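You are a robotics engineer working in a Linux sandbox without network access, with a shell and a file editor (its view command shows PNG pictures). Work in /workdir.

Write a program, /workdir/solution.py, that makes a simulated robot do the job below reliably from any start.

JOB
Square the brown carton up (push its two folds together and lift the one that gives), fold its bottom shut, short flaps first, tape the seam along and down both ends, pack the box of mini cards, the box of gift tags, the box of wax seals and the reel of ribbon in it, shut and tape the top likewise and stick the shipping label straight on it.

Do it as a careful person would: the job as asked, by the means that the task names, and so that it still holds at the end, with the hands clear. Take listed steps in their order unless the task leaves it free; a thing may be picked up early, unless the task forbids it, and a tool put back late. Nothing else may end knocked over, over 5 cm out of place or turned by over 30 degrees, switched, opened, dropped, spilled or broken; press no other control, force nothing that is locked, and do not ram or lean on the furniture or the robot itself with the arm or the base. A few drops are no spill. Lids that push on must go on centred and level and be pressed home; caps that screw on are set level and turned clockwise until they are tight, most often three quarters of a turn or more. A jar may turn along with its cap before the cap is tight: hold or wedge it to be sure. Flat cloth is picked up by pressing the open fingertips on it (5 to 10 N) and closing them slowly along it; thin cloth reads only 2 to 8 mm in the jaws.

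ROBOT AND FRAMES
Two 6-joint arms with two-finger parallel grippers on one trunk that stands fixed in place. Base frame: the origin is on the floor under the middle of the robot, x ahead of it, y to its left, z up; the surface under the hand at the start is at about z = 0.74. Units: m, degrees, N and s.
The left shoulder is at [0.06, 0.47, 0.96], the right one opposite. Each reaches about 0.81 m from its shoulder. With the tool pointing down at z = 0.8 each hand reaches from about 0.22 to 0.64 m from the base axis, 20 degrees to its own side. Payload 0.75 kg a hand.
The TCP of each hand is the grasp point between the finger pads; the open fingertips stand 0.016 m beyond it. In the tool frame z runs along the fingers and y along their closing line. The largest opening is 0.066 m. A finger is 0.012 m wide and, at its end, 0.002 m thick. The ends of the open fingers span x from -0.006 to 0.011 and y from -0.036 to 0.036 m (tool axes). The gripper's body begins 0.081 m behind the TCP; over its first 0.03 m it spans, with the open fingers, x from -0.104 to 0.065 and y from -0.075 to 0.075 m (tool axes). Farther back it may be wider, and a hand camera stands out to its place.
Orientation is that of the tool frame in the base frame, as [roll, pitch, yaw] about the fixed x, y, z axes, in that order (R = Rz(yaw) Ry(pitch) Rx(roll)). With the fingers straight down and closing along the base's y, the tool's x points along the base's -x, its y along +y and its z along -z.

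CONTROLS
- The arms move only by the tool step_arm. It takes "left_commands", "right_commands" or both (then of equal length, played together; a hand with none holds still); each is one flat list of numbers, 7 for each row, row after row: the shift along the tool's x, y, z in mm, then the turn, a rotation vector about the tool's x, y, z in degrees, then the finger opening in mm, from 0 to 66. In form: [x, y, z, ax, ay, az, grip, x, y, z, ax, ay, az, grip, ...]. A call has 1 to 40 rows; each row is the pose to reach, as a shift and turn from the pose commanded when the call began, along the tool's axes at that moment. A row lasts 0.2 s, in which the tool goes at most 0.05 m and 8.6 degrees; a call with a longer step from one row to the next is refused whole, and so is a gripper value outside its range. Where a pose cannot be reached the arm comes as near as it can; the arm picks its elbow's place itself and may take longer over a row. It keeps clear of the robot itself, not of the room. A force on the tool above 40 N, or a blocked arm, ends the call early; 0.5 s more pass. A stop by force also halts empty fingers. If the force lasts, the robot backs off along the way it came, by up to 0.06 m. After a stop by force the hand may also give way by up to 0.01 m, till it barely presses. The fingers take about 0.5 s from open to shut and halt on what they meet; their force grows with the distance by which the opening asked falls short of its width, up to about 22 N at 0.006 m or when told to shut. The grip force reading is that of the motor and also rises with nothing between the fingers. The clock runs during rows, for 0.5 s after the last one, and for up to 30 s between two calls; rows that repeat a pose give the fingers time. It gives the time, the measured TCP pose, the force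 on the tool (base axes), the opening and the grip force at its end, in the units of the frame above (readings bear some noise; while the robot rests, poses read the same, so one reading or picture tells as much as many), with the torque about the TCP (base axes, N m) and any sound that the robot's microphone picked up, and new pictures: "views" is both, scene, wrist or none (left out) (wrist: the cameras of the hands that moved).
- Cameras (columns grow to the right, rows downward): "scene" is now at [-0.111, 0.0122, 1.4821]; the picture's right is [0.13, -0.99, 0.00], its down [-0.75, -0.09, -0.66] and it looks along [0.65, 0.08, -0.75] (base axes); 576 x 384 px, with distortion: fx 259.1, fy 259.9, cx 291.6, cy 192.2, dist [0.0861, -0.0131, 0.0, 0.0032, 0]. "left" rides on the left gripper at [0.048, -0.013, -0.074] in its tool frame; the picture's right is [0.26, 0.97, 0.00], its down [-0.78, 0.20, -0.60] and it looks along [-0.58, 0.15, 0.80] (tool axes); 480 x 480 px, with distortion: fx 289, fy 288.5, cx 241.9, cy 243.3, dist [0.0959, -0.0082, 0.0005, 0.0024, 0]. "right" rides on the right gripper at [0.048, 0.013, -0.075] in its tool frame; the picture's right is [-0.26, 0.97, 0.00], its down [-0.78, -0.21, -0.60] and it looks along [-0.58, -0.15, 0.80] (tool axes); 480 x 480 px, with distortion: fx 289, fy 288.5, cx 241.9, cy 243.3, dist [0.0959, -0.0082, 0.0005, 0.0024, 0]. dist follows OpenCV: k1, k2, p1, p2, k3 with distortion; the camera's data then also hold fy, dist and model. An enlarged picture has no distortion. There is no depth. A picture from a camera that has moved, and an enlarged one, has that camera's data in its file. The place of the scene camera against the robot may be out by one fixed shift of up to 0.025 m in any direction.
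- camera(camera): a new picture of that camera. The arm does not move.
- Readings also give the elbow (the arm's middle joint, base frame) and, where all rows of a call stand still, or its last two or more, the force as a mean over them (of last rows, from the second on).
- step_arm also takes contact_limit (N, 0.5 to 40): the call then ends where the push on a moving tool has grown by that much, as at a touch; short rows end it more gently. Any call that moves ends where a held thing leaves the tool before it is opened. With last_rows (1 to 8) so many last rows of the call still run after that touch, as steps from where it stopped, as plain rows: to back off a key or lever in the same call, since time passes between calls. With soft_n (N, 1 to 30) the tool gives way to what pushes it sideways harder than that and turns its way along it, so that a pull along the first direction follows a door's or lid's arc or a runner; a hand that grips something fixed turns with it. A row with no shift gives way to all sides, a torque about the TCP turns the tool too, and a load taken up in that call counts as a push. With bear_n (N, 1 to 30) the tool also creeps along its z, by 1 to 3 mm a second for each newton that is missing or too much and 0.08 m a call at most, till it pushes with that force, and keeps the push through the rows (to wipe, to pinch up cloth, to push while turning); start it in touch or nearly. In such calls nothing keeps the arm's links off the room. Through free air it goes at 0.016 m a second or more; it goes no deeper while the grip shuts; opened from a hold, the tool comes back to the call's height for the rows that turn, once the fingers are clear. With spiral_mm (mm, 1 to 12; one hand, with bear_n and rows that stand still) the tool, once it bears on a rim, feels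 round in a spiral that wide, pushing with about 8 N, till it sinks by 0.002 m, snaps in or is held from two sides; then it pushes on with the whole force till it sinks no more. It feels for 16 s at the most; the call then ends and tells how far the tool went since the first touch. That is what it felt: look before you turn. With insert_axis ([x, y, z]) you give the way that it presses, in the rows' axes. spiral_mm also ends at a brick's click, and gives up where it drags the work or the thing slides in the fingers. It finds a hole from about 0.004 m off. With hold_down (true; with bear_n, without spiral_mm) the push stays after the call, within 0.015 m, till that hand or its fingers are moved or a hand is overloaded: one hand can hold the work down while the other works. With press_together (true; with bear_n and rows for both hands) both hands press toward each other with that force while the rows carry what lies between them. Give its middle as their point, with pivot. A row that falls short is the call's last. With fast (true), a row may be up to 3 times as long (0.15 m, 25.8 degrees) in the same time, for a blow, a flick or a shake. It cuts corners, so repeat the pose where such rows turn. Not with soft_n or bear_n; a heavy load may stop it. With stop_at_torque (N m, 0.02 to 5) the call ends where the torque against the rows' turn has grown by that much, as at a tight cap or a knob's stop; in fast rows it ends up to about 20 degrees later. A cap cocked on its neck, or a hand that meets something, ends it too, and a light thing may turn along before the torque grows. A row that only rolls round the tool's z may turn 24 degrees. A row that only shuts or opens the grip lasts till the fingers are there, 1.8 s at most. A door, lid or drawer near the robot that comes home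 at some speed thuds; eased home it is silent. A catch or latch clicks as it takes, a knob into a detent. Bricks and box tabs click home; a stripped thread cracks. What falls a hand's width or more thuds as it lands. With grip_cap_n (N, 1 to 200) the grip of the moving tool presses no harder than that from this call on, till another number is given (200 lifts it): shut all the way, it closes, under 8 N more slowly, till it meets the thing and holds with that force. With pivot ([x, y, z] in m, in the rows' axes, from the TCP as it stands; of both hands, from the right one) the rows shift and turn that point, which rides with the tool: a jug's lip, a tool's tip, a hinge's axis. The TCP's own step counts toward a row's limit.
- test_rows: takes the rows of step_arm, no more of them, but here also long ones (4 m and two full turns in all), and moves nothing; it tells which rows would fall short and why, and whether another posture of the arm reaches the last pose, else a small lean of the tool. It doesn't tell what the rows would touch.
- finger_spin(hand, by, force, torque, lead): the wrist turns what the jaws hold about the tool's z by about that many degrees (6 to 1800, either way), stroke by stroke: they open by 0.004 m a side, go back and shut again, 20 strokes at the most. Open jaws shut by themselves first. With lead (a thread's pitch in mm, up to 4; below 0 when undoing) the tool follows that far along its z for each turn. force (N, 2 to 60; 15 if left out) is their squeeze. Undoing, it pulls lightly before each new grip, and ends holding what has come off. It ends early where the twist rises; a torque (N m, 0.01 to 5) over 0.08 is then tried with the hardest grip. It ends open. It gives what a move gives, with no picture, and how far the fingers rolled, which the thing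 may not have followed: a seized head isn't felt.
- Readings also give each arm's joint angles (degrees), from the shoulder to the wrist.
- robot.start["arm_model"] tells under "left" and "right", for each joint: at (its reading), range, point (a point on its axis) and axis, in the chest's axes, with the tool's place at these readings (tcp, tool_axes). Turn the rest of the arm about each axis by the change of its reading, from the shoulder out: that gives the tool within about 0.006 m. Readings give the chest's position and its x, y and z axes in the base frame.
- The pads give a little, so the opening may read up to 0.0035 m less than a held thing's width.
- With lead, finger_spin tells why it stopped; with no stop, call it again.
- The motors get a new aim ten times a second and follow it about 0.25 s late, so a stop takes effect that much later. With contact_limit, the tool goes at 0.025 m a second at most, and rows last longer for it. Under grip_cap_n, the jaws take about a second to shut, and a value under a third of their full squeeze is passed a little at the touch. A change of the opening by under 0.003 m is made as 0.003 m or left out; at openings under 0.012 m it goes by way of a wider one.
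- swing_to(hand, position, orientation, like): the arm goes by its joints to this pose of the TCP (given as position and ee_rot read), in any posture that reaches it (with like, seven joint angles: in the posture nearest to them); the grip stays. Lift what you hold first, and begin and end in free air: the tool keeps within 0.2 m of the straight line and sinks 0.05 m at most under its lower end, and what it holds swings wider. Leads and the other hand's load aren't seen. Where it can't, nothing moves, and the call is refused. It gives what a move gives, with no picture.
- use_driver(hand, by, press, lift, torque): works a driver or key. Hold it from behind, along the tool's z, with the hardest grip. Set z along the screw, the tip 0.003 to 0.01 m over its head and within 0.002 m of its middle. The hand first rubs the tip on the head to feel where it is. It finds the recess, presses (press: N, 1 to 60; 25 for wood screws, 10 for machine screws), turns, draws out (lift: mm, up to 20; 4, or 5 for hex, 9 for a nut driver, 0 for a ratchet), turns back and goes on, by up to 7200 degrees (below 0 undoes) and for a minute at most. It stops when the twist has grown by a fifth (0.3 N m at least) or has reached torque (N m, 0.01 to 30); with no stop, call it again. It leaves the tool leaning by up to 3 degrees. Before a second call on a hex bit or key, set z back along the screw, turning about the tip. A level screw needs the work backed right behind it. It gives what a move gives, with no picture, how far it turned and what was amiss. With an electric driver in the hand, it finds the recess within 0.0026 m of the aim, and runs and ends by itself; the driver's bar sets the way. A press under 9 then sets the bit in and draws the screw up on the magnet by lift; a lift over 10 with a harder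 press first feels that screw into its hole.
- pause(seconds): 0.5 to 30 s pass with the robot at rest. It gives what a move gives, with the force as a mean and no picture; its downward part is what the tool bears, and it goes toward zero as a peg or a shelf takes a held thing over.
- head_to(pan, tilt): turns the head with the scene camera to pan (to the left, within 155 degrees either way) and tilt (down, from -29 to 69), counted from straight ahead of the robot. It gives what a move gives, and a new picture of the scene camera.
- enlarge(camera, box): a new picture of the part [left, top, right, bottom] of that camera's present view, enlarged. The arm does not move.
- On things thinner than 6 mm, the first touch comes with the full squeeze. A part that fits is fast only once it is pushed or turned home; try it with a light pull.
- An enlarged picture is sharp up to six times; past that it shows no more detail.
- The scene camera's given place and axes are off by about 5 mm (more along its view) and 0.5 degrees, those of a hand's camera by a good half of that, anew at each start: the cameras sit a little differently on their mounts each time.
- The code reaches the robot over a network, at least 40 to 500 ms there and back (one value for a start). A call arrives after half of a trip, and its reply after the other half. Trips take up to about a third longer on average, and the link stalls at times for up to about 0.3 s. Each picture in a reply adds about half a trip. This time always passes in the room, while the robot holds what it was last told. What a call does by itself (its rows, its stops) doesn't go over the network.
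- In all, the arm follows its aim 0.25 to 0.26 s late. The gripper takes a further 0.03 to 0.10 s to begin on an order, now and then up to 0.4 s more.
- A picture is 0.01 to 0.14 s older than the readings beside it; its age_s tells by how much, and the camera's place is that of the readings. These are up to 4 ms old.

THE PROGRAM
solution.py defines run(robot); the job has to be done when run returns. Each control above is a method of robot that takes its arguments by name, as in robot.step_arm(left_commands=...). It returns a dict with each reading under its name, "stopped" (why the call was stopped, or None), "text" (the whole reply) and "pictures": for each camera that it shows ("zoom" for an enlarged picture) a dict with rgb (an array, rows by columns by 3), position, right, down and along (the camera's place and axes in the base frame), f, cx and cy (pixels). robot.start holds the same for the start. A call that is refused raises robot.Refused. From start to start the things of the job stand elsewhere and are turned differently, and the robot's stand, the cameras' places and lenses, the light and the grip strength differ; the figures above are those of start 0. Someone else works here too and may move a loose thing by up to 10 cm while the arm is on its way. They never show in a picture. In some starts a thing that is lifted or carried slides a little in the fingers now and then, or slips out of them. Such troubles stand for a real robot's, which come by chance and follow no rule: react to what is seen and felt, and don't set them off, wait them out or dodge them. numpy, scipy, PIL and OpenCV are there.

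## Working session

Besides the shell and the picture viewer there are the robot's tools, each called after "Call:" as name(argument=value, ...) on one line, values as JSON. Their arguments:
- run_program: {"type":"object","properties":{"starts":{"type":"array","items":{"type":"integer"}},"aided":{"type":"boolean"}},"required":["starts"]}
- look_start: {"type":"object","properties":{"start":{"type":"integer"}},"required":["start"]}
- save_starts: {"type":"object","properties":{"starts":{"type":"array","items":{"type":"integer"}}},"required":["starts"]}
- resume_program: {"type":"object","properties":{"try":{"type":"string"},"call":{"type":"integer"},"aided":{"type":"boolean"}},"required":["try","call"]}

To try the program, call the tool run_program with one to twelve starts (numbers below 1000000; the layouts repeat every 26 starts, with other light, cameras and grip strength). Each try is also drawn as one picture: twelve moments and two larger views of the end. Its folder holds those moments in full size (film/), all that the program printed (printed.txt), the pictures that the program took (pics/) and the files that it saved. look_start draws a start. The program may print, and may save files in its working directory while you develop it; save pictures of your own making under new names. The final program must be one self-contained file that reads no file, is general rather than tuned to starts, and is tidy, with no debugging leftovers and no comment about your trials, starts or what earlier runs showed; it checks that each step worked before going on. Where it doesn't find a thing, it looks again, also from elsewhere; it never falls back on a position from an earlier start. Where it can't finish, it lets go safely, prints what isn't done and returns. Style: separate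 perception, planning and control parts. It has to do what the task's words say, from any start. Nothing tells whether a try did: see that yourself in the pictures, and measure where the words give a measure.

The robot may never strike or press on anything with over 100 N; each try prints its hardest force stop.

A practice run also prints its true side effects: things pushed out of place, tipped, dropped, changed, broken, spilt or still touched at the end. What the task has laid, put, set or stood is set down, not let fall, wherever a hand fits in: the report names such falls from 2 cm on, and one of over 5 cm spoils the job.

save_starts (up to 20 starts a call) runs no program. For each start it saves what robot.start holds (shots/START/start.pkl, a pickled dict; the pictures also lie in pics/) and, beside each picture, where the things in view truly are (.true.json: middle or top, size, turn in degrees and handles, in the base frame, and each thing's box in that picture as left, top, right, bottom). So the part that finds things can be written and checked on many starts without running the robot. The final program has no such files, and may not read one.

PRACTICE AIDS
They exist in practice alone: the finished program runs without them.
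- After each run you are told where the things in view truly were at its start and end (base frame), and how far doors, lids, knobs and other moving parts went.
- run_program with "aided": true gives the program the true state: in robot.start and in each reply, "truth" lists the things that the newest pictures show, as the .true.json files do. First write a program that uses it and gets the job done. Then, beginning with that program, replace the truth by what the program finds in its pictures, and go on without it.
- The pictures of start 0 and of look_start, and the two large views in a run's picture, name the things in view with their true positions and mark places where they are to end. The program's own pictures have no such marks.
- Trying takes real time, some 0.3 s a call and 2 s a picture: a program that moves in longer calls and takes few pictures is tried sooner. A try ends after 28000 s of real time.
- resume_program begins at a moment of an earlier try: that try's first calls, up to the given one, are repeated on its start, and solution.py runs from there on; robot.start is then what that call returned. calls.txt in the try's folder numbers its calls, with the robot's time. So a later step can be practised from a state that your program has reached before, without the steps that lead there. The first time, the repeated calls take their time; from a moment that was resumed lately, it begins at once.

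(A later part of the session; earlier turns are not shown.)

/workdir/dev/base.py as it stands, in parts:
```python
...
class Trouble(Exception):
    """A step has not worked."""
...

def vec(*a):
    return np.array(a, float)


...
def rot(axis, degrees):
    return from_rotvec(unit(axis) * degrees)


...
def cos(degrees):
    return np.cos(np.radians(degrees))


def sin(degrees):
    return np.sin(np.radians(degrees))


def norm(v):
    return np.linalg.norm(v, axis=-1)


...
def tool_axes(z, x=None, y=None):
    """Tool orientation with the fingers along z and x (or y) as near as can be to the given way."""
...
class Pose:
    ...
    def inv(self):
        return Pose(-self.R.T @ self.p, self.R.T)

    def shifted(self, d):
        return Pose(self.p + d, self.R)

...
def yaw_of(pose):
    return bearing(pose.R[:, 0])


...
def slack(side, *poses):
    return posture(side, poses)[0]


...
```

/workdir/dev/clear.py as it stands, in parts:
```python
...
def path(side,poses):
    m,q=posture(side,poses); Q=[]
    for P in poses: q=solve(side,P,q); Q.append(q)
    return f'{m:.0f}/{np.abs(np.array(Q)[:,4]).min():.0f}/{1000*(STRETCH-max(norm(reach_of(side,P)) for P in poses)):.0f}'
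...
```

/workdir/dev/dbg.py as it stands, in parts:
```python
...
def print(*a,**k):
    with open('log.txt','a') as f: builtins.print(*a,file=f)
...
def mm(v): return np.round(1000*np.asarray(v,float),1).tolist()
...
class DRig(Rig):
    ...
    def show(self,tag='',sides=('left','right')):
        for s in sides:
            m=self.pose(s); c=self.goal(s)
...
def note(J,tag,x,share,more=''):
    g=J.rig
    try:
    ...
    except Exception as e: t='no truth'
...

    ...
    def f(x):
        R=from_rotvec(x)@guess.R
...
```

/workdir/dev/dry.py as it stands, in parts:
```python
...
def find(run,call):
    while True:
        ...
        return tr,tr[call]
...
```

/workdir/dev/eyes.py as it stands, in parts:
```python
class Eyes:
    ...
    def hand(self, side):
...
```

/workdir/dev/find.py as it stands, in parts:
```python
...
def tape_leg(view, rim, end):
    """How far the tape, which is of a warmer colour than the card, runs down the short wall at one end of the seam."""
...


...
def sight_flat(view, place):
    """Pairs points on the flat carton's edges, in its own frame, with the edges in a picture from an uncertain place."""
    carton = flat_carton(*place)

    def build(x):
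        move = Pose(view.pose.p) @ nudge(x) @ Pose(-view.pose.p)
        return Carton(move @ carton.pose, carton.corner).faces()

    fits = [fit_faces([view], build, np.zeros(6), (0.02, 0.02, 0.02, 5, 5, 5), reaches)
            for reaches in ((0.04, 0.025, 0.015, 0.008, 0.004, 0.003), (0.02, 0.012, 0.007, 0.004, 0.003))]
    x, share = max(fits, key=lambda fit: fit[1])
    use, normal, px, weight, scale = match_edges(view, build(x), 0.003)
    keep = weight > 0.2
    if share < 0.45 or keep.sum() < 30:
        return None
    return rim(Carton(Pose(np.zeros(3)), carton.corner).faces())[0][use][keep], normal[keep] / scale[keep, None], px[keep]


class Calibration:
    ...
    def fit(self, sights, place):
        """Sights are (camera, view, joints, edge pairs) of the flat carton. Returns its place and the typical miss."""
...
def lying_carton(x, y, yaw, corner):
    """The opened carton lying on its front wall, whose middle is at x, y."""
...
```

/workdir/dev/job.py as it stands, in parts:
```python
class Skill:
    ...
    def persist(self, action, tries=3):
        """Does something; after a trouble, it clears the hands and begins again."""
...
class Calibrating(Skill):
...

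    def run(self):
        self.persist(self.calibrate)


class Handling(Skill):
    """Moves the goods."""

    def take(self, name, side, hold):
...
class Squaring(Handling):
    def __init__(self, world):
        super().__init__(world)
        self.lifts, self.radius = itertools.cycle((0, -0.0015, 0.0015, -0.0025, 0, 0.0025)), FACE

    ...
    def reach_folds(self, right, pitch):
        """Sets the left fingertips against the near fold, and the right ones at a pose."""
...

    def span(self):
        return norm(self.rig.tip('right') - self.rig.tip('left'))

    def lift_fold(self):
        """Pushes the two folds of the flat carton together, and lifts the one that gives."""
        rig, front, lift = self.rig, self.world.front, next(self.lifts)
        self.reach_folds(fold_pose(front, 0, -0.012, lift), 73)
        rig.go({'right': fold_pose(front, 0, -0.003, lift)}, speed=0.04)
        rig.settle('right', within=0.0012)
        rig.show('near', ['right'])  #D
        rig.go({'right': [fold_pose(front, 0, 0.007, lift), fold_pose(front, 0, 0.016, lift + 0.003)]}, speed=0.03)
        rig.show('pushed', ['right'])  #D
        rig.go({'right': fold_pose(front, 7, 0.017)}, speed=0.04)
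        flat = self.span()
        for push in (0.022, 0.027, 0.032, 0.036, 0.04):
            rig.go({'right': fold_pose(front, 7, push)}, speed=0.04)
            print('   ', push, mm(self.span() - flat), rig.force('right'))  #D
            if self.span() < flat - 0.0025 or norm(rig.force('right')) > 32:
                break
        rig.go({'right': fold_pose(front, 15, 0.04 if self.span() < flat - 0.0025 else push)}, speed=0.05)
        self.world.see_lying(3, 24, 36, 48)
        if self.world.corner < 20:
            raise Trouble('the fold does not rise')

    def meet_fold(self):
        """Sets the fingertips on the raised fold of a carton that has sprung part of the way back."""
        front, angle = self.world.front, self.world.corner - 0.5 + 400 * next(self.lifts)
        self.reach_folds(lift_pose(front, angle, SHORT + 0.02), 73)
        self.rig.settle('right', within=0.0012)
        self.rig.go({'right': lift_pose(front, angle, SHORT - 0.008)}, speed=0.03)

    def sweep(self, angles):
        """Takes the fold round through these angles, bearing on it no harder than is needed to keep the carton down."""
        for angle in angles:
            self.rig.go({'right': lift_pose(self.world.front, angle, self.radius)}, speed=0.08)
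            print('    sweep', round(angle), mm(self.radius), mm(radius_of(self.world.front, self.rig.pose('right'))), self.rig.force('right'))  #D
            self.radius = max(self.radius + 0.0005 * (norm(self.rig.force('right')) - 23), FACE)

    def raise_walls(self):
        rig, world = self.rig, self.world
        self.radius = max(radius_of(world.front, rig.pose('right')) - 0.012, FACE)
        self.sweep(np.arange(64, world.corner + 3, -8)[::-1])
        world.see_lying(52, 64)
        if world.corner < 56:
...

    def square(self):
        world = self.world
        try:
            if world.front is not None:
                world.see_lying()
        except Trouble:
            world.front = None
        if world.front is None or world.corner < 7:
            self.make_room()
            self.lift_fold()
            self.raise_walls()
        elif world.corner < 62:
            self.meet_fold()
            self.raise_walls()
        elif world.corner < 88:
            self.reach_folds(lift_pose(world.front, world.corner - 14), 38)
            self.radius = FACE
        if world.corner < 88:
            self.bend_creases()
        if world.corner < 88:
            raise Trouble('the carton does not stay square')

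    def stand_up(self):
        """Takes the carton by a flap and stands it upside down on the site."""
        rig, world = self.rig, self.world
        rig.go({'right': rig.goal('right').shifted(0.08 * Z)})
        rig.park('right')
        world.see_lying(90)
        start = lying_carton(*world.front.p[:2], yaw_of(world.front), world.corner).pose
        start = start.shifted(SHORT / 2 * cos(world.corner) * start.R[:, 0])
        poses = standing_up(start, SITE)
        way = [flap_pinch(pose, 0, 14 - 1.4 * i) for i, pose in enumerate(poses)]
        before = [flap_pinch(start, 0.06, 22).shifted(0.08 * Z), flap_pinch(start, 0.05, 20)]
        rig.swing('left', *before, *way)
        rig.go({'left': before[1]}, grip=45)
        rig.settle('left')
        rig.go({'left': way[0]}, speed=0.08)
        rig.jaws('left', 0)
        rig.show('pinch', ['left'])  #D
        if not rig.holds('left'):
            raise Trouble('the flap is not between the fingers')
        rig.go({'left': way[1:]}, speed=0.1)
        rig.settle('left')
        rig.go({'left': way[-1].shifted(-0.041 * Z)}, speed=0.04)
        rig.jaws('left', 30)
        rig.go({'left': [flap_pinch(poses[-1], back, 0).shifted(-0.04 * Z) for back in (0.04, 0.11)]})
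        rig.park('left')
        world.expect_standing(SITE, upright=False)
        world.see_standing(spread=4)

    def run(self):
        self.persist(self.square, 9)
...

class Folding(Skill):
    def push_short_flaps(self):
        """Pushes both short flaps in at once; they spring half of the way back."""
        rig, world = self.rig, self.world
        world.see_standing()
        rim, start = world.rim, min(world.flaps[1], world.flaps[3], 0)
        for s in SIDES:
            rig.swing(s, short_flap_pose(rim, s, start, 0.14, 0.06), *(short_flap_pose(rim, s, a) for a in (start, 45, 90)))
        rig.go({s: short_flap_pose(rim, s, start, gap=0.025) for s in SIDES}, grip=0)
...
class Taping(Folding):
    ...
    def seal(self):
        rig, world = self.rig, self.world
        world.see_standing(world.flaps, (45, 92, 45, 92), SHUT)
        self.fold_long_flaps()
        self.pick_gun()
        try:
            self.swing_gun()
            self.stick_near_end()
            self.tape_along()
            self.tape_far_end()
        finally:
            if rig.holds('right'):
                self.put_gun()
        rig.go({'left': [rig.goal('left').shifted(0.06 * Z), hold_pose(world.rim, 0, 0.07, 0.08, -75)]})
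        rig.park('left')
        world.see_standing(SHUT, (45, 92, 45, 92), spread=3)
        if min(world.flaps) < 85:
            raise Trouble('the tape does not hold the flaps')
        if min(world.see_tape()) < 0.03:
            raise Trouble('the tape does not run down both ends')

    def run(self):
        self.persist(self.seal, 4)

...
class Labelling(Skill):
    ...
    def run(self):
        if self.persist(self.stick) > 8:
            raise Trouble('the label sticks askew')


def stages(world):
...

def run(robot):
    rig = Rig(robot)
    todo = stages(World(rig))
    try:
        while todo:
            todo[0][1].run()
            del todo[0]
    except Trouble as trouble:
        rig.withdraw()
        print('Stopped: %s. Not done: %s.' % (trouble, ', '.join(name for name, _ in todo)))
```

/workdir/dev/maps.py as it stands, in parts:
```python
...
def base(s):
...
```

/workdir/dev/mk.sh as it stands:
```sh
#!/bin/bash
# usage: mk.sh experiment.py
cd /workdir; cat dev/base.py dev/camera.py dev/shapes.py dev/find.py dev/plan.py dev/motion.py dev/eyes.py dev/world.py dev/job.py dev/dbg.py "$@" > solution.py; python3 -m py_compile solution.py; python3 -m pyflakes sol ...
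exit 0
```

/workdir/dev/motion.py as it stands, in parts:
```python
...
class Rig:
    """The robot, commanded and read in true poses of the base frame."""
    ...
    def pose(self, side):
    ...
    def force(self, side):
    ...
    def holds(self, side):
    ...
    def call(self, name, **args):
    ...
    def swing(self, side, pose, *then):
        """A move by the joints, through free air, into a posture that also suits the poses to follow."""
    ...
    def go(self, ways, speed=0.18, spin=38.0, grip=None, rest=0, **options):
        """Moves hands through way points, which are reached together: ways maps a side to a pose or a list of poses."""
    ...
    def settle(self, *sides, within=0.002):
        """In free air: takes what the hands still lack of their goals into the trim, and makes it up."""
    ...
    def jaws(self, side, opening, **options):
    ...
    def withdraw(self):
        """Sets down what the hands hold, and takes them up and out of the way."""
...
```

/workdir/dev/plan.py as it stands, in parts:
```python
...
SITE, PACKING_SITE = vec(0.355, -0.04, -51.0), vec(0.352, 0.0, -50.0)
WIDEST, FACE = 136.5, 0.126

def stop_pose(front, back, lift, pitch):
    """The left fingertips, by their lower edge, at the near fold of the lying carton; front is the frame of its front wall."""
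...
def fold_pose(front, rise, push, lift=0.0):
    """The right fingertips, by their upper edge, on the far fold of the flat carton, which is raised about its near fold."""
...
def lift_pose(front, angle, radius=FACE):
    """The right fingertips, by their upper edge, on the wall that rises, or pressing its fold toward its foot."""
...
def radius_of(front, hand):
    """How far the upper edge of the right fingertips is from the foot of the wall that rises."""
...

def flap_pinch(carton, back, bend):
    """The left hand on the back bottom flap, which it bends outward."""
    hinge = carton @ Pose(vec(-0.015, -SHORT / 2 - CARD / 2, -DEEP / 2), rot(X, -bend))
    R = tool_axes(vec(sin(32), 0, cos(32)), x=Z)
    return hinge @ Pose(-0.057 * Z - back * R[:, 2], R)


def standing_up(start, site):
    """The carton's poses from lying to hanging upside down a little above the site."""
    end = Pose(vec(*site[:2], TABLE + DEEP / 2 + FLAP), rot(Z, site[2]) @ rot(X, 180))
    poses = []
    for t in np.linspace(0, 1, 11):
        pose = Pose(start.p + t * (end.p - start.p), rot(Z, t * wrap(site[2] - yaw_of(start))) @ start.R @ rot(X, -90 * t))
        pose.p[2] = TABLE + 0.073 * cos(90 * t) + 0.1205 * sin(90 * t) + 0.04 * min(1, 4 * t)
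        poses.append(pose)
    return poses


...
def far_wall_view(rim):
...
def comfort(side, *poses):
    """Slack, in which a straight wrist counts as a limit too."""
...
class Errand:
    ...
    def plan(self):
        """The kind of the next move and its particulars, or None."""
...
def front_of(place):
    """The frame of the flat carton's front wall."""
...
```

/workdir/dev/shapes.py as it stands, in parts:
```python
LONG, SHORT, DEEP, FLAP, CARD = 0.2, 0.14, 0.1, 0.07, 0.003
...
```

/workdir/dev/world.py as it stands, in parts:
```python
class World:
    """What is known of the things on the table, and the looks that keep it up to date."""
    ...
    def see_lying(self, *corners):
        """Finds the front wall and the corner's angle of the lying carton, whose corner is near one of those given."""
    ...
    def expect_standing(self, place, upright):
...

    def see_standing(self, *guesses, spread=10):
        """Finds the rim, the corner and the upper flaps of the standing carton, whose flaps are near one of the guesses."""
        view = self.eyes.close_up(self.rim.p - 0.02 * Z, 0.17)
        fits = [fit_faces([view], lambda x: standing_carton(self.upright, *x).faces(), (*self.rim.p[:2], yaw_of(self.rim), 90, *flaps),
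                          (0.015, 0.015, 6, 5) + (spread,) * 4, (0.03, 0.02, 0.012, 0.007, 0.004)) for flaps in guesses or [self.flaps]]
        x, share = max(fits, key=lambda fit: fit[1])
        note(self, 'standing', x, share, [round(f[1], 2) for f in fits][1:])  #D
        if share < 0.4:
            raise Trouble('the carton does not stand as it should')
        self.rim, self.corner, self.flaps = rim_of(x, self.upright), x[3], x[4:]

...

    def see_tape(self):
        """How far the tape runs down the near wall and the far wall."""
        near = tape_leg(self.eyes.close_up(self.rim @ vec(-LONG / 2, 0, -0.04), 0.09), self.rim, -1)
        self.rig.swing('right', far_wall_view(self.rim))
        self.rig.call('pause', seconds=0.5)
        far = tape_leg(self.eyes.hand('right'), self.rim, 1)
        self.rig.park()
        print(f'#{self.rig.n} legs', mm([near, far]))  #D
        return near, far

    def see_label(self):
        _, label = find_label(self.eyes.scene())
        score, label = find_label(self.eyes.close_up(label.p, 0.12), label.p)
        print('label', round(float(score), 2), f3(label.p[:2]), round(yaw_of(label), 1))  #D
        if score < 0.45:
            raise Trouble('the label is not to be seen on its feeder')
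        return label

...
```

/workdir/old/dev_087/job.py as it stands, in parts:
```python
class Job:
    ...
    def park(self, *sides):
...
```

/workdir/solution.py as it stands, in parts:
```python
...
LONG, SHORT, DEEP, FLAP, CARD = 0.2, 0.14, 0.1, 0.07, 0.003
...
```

```bash
cd /workdir; cp -r dev old/dev_088; python3 - <<'E'
import re
def sub(path, a, b):
    s=open(path).read()
    assert s.count(a)==1,(path,a,s.count(a))
    open(path,'w').write(s.replace(a,b))
J='dev/job.py'; P='dev/plan.py'; W='dev/world.py'; B='dev/base.py'
sub(B,'''def vec(*a):''','''class Flaw(Trouble):
    """A step has not worked well, but the job can go on."""


def vec(*a):''')
# tape check
s=open(W).read(); a=s.index('    def see_tape'); b=s.index('    def see_label')
s=s[:a]+'''    def see_tape(self):
        """How far the end of the tape runs down the far wall."""
        self.rig.swing('right', far_wall_view(self.rim))
        self.rig.call('pause', seconds=0.5)
        length = tape_leg(self.eyes.hand('right'), self.rim)
        self.rig.park()
        print(f'#{self.rig.n} leg', mm(length))  #D
        return length

'''+s[b:]; open(W,'w').write(s)
sub(J,'''        if min(world.see_tape()) < 0.03:
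            raise Trouble('the tape does not run down both ends')

    def run(self):
        self.persist(self.seal, 4)''','''
    def run(self):
        for _ in range(2):
            self.persist(self.seal, 4)
            if self.world.see_tape() > 0.03:
                return
        raise Flaw('the tape does not run down the far end')''')
sub(J,"raise Trouble('the label sticks askew')","raise Flaw('the label sticks askew')")
s=open(J).read(); a=s.index('def run(robot):')
s=s[:a]+'''def run(robot):
    rig = Rig(robot)
    todo = stages(World(rig))
    while todo:
        name, skill = todo[0]
        try:
            skill.run()
        except Flaw as flaw:
            print('Not well done: %s (%s).' % (name, flaw))
        except Trouble as trouble:
            rig.withdraw()
            print('Stopped, as %s. Not done: %s.' % (trouble, ', '.join(name for name, _ in todo)))
            return
        del todo[0]


'''; open(J,'w').write(s)
# squaring
sub(P,'WIDEST, FACE = 136.5, 0.126','WIDEST, FACE = 134, 0.126')
sub(J,'itertools.cycle((0, -0.0015, 0.0015, -0.0025, 0, 0.0025))','itertools.cycle((-0.001, -0.0025, 0, -0.0015, 0.001, -0.003))')
s=open(J).read(); a=s.index('    def span(self)'); b=s.index('    def square(self)')
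s=s[:a]+'''    def lift_fold(self):
        """Pushes the two folds of the flat carton together, and lifts the one that gives."""
        rig, front, lift = self.rig, self.world.front, next(self.lifts)
        self.reach_folds(fold_pose(front, 0, -0.012, lift), 73)
        rig.go({'right': fold_pose(front, 0, -0.003, lift)}, speed=0.04)
        rig.settle('right', within=0.0012)
        rig.show('near', ['right'])  #D
        rig.go({'right': [fold_pose(front, 0, 0.007, lift), fold_pose(front, 0, 0.016, lift + 0.003)]}, speed=0.03)
        rig.show('pushed', ['right'])  #D
        rig.go({'right': [fold_pose(front, *step) for step in ((7, 0.017), (10, 0.024), (15, 0.03))]}, speed=0.04)
        self.world.see_lying(3, 24, 36, 48)
        if self.world.corner < 20:
            raise Trouble('the fold does not rise')

    def meet_fold(self):
        """Sets the fingertips on the raised fold of a carton that has sprung part of the way back."""
        front, angle = self.world.front, self.world.corner + 1.4 + 400 * next(self.lifts)
        self.reach_folds(lift_pose(front, angle, SHORT + 0.02), 73)
        self.rig.settle('right', within=0.0012)
        self.rig.go({'right': [lift_pose(front, angle, SHORT + 0.002), lift_pose(front, angle + 1.2, SHORT - 0.01)]}, speed=0.03)

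    def sweep(self, angles):
        """Takes the fold round through these angles, bearing on it no harder than is needed to keep the carton down."""
        for angle in angles:
            self.rig.go({'right': lift_pose(self.world.front, angle, self.radius)}, speed=0.055)
            print('    sweep', round(angle), mm(self.radius), mm(radius_of(self.world.front, self.rig.pose('right'))), self.rig.force('right'))  #D
            self.radius = max(self.radius + max(0.0004 * (norm(self.rig.force('right')) - 22), -0.003), FACE)

    def raise_walls(self):
        rig, world = self.rig, self.world
        self.radius = max(radius_of(world.front, rig.pose('right')) - 0.005, FACE)
        self.sweep(np.arange(64, world.corner + 3, -8)[::-1])
        world.see_lying(52, 64)
        if world.corner < 56:
            raise Trouble('the walls do not rise')
        rig.go({'left': stop_pose(world.front, -0.002, 0, 38)})

    def bend_creases(self):
        """Swings the walls past square, and holds them there for so long that they stay square."""
        rig, world, angle = self.rig, self.world, WIDEST + 2
        self.sweep((72, 82, 92))
        world.see_lying(80, 92)
        if world.corner < 83:
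            raise Trouble('the walls do not follow the hand')
        self.sweep((102, 112, 122))
        rig.go({'left': [stop_pose(world.front, 0.05, 0.03, 38), stop_pose(world.front, 0.11, 0.15, 38)]})
        world.see_lying(112, 124)
        for _ in range(3):
            self.sweep([angle])
            world.see_lying(124, 135)
            if world.corner > WIDEST - 1:
                break
            angle += min(1 + WIDEST - world.corner, 6)
        rig.call('pause', seconds=5)
        back = [lift_pose(world.front, a, self.radius + 0.008) for a in np.linspace(angle - 5, 70, 7)]
        rig.go({'right': back + [lift_pose(world.front, 45, 0.22), lift_pose(world.front, 45, 0.22).shifted(0.08 * Z)]}, speed=0.12)
        rig.park('right', 'left')
        world.see_lying(78, 90)

'''+s[b:]; open(J,'w').write(s)
s=open(J).read(); a=s.index('    def stand_up(self)'); b=s.index('class Folding')
s=s[:a]+'''    def stand_up(self):
        """Takes the squared carton by a flap and stands it upside down on the site."""
        rig, world = self.rig, self.world
        self.square()
        start = lying_carton(*world.front.p[:2], yaw_of(world.front), world.corner).pose
        poses = standing_up(start.shifted(SHORT / 2 * cos(world.corner) * start.R[:, 0]), SITE)
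        before, way, after = pinch_ways(poses)
        rig.swing('left', *before, *way)
        rig.go({'left': before[1:]}, grip=45)
        rig.settle('left')
        rig.go({'left': way[0]}, speed=0.08)
        rig.jaws('left', 0)
        rig.show('pinch', ['left'])  #D
        if not rig.holds('left'):
            raise Trouble('the flap is not between the fingers')
        rig.go({'left': way[1:]}, speed=0.1)
        rig.settle('left')
        rig.go({'left': after[0]}, speed=0.04)
        rig.jaws('left', 30)
        rig.go({'left': after[1:]})
        rig.park('left')
        world.expect_standing(SITE, upright=False)
        world.see_standing(spread=4)

    def run(self):
        self.persist(self.stand_up, 10)


'''+s[b:]; open(J,'w').write(s)
s=open(P).read(); a=s.index('def flap_pinch'); b=s.index('def standing_up')
s=s[:a]+'''def flap_pinch(carton, skew, back, bend):
    """The left hand on the back bottom flap, which it bends outward."""
    hinge = carton @ Pose(vec(-0.015, -SHORT / 2 - CARD / 2, -DEEP / 2), rot(X, -bend))
    R = tool_axes(vec(sin(skew), 0, cos(skew)), x=Z)
    return hinge @ Pose(-0.057 * Z - back * R[:, 2], R)


def pinch_ways(poses):
    """The left hand's ways to the flap, with the carton through these poses, and down and away from it."""
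    def ways(skew):
        return ([flap_pinch(poses[0], skew, 0.06, 22).shifted(0.13 * Z), flap_pinch(poses[0], skew, 0.05, 20)],
                [flap_pinch(pose, skew, 0, 14 - 1.4 * i) for i, pose in enumerate(poses)],
                [flap_pinch(poses[-1], skew, back, 0).shifted(-0.041 * Z) for back in (0, 0.04, 0.11)])
    return max(map(ways, (32, 22, 14)), key=lambda option: min(comfort('left', *option[0], *option[1]), 12))


'''+s[b:]; open(P,'w').write(s)
E
grep -n "def tape_leg" -A22 dev/find.py; sed -n '/def crease/,/def fold_long/p' dev/job.py; grep -n "def standing_up" -A12 dev/plan.py | head -3
```

```text
82:def tape_leg(view, rim, end):
83-    """How far the tape, which is of a warmer colour than the card, runs down the short wall at one end of the seam."""
84-    down, across = np.mgrid[0.008:0.09:0.002, -0.058:0.059:0.002]
85-    warm = view.sample(view.warm, view.project(rim @ np.dstack([0 * down + end * (LONG / 2 + CARD), across, -down])))
86-    taped = (warm > np.nanpercentile(warm, 30) + 0.25).sum(1) >= 14
87-    return 0.006 + 0.002 * np.argmin(np.append(taped, False))
88-
89-
90-def find_gun(view, near=None):
91-    """The score and the pose of the lying tape gun, from the blue core of its roll and its blue handle."""
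92-    def blue(colours):
93-        return hue_like(colours, 178, 0.4)
94-
95-    score, core = find_shape(view, GUN_HEIGHT + 0.025, lambda c: (blue(c) - hue_like(c, 3, 0.45)) / 2, disc(0.0375), 0.012, [0], near)
96-    grid, colours = ground_map(view, GUN_HEIGHT, 0.001, core.p[:2], (0.24, 0.24))
97-    span = norm(grid[..., :2] - core.p[:2])
98-    count, labels, stats, centres = cv2.connectedComponentsWithStats(np.uint8((blue(colours) > 0.5) & (span > 0.085) & (span < 0.17)))
99-    if count < 2:
100-        return 0.0, core
101-    handle = grid[labels == 1 + stats[1:, cv2.CC_STAT_AREA].argmax()]
102-    out = np.median(span[labels == 1 + stats[1:, cv2.CC_STAT_AREA].argmax()])
103-    yaw = bearing(core.p - handle.mean(0)) - np.degrees(np.arcsin((ROLL - HANDLE)[1] / out))
104-    return score * min(1.0, len(handle) / 1500), level(*core.p[:2], GUN_HEIGHT, yaw) @ Pose(-ROLL)
    def crease(self, side):
        """Folds a short flap against its wall between the jaws, so that it stays down."""
        rig, world, flap = self.rig, self.world, SHORT_FLAP[side]
        rig.swing(side, pliers_pose(world.rim, side, 0.1))
        rig.go({side: pliers_pose(world.rim, side, 0.06)}, grip=46)
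        rig.settle(side)
        rig.go({side: pliers_pose(world.rim, side, -0.036)}, speed=0.05)
        rig.show('pliers', [side])  #D
        for opening in (25, 15, 15, 46):
            rig.jaws(side, opening)
        rig.go({side: pliers_pose(world.rim, side, 0.1)}, speed=0.1)
        rig.park(side)
        world.see_standing(*(np.where(np.arange(4) == flap, angle, world.flaps) for angle in (92, 60)))
        if world.flaps[flap] < 82:
            raise Trouble('a short flap does not stay down')

    def fold_long_flaps(self):
79:def standing_up(start, site):
80-    """The carton's poses from lying to hanging upside down a little above the site."""
81-    end = Pose(vec(*site[:2], TABLE + DEEP / 2 + FLAP), rot(Z, site[2]) @ rot(X, 180))
```

```bash
cd /workdir; cat > /tmp/ed.py <<'E'
def sub(path, a, b):
    s=open(path).read()
    assert s.count(a)==1,(path,a,s.count(a))
    open(path,'w').write(s.replace(a,b))
def between(path, a, b, new):
    s=open(path).read(); i=s.index(a); j=s.index(b,i+1) if b else len(s)
    open(path,'w').write(s[:i]+new+s[j:])
J='/workdir/dev/job.py'; P='/workdir/dev/plan.py'; W='/workdir/dev/world.py'; B='/workdir/dev/base.py'; F='/workdir/dev/find.py'; M='/workdir/dev/motion.py'; D='/workdir/dev/dbg.py'
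E
cp /tmp/ed.py dev/ed.py; python3 - <<'E'
import sys; sys.path.insert(0,'dev')
from ed import *
sub(F,'''def tape_leg(view, rim, end):
    """How far the tape, which is of a warmer colour than the card, runs down the short wall at one end of the seam."""''','''def tape_leg(view, rim):
    """How far the tape, which is of a warmer colour than the card, runs down the far wall."""''')
sub(F,'0 * down + end * (LONG / 2 + CARD)','0 * down + LONG / 2 + CARD')
sub(W,'''    def see_standing(self, *guesses, spread=10):
        """Finds the rim, the corner and the upper flaps of the standing carton, whose flaps are near one of the guesses."""''','''    def see_standing(self, *guesses, spread=10, favour=0.0):
        """Finds the rim, the corner and the upper flaps of the standing carton, whose flaps are near one of the guesses.

        Another guess than the first has to fit better by favour."""''')
sub(W,'''        x, share = max(fits, key=lambda fit: fit[1])
        note(self, 'standing', x, share, [round(f[1], 2) for f in fits][1:])  #D''','''        x, share = max(fits, key=lambda fit: fit[1] + favour * (fit is fits[0]))
        note(self, 'standing', x, share, [round(f[1], 2) for f in fits] * (len(fits) > 1))  #D''')
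sub(J,"for angle in (92, 60)))","for angle in (92, 46)), favour=0.02)")
E
cat > dev/undef.py <<'E'
import ast,sys,builtins
src=open(sys.argv[1] if len(sys.argv)>1 else '/workdir/solution.py').read(); t=ast.parse(src)
d=set(dir(builtins)); used={}
for n in ast.walk(t):
    if isinstance(n,(ast.FunctionDef,ast.ClassDef)): d.add(n.name)
    elif isinstance(n,ast.Name):
        if isinstance(n.ctx,ast.Store): d.add(n.id)
        else: used[n.id]=used.get(n.id,0)+1
    elif isinstance(n,ast.arg): d.add(n.arg)
    elif isinstance(n,(ast.Import,ast.ImportFrom)): d|={(a.asname or a.name).split('.')[0] for a in n.names}
    elif isinstance(n,ast.ExceptHandler) and n.name: d.add(n.name)
print('undefined',sorted(set(used)-d))
attrs={n.attr for n in ast.walk(t) if isinstance(n,ast.Attribute)}
if len(sys.argv)>2:
    top=[x.id for n in t.body if isinstance(n,ast.Assign) for tg in n.targets for x in ast.walk(tg) if isinstance(x,ast.Name)]
    print('unused',[n.name for n in ast.walk(t) if isinstance(n,(ast.FunctionDef,ast.ClassDef)) and n.name not in used and n.name not in attrs and not n.name.startswith('__')]+[x for x in top if x not in used])
E
dev/mk.sh exp/w.py; python3 dev/undef.py; python3 - <<'E'
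import sys; sys.path.insert(0,'/workdir')
import solution as S, numpy as np
from solution import *
import builtins
for x,y,yaw in [(0.415,-0.06,-88),(0.38,-0.14,-107),(0.45,0.02,-70),(0.38,0.02,-108),(0.45,-0.14,-68),(0.45,-0.14,-108),(0.38,-0.1,-68)]:
    fr=front_of(vec(x,y,yaw)); st=lying_carton(*fr.p[:2],yaw_of(fr),90).pose
    poses=standing_up(st,SITE); b,w,a=pinch_ways(poses)
    builtins.print(x,y,yaw,round(comfort('left',*b,*w),1),round(slack('left',*b,*w),1), np.round(np.degrees(np.arcsin((poses[-1].inv()@w[-1]).R[0,2]))))
E
```

```text
undefined []
0.415 -0.06 -88 40.6 41.0 32.0
0.38 -0.14 -107 19.8 24.1 32.0
0.45 0.02 -70 39.7 39.7 32.0
0.38 0.02 -108 22.1 22.1 22.0
0.45 -0.14 -68 16.0 16.0 32.0
0.45 -0.14 -108 21.7 32.1 22.0
0.38 -0.1 -68 23.8 23.8 32.0
```

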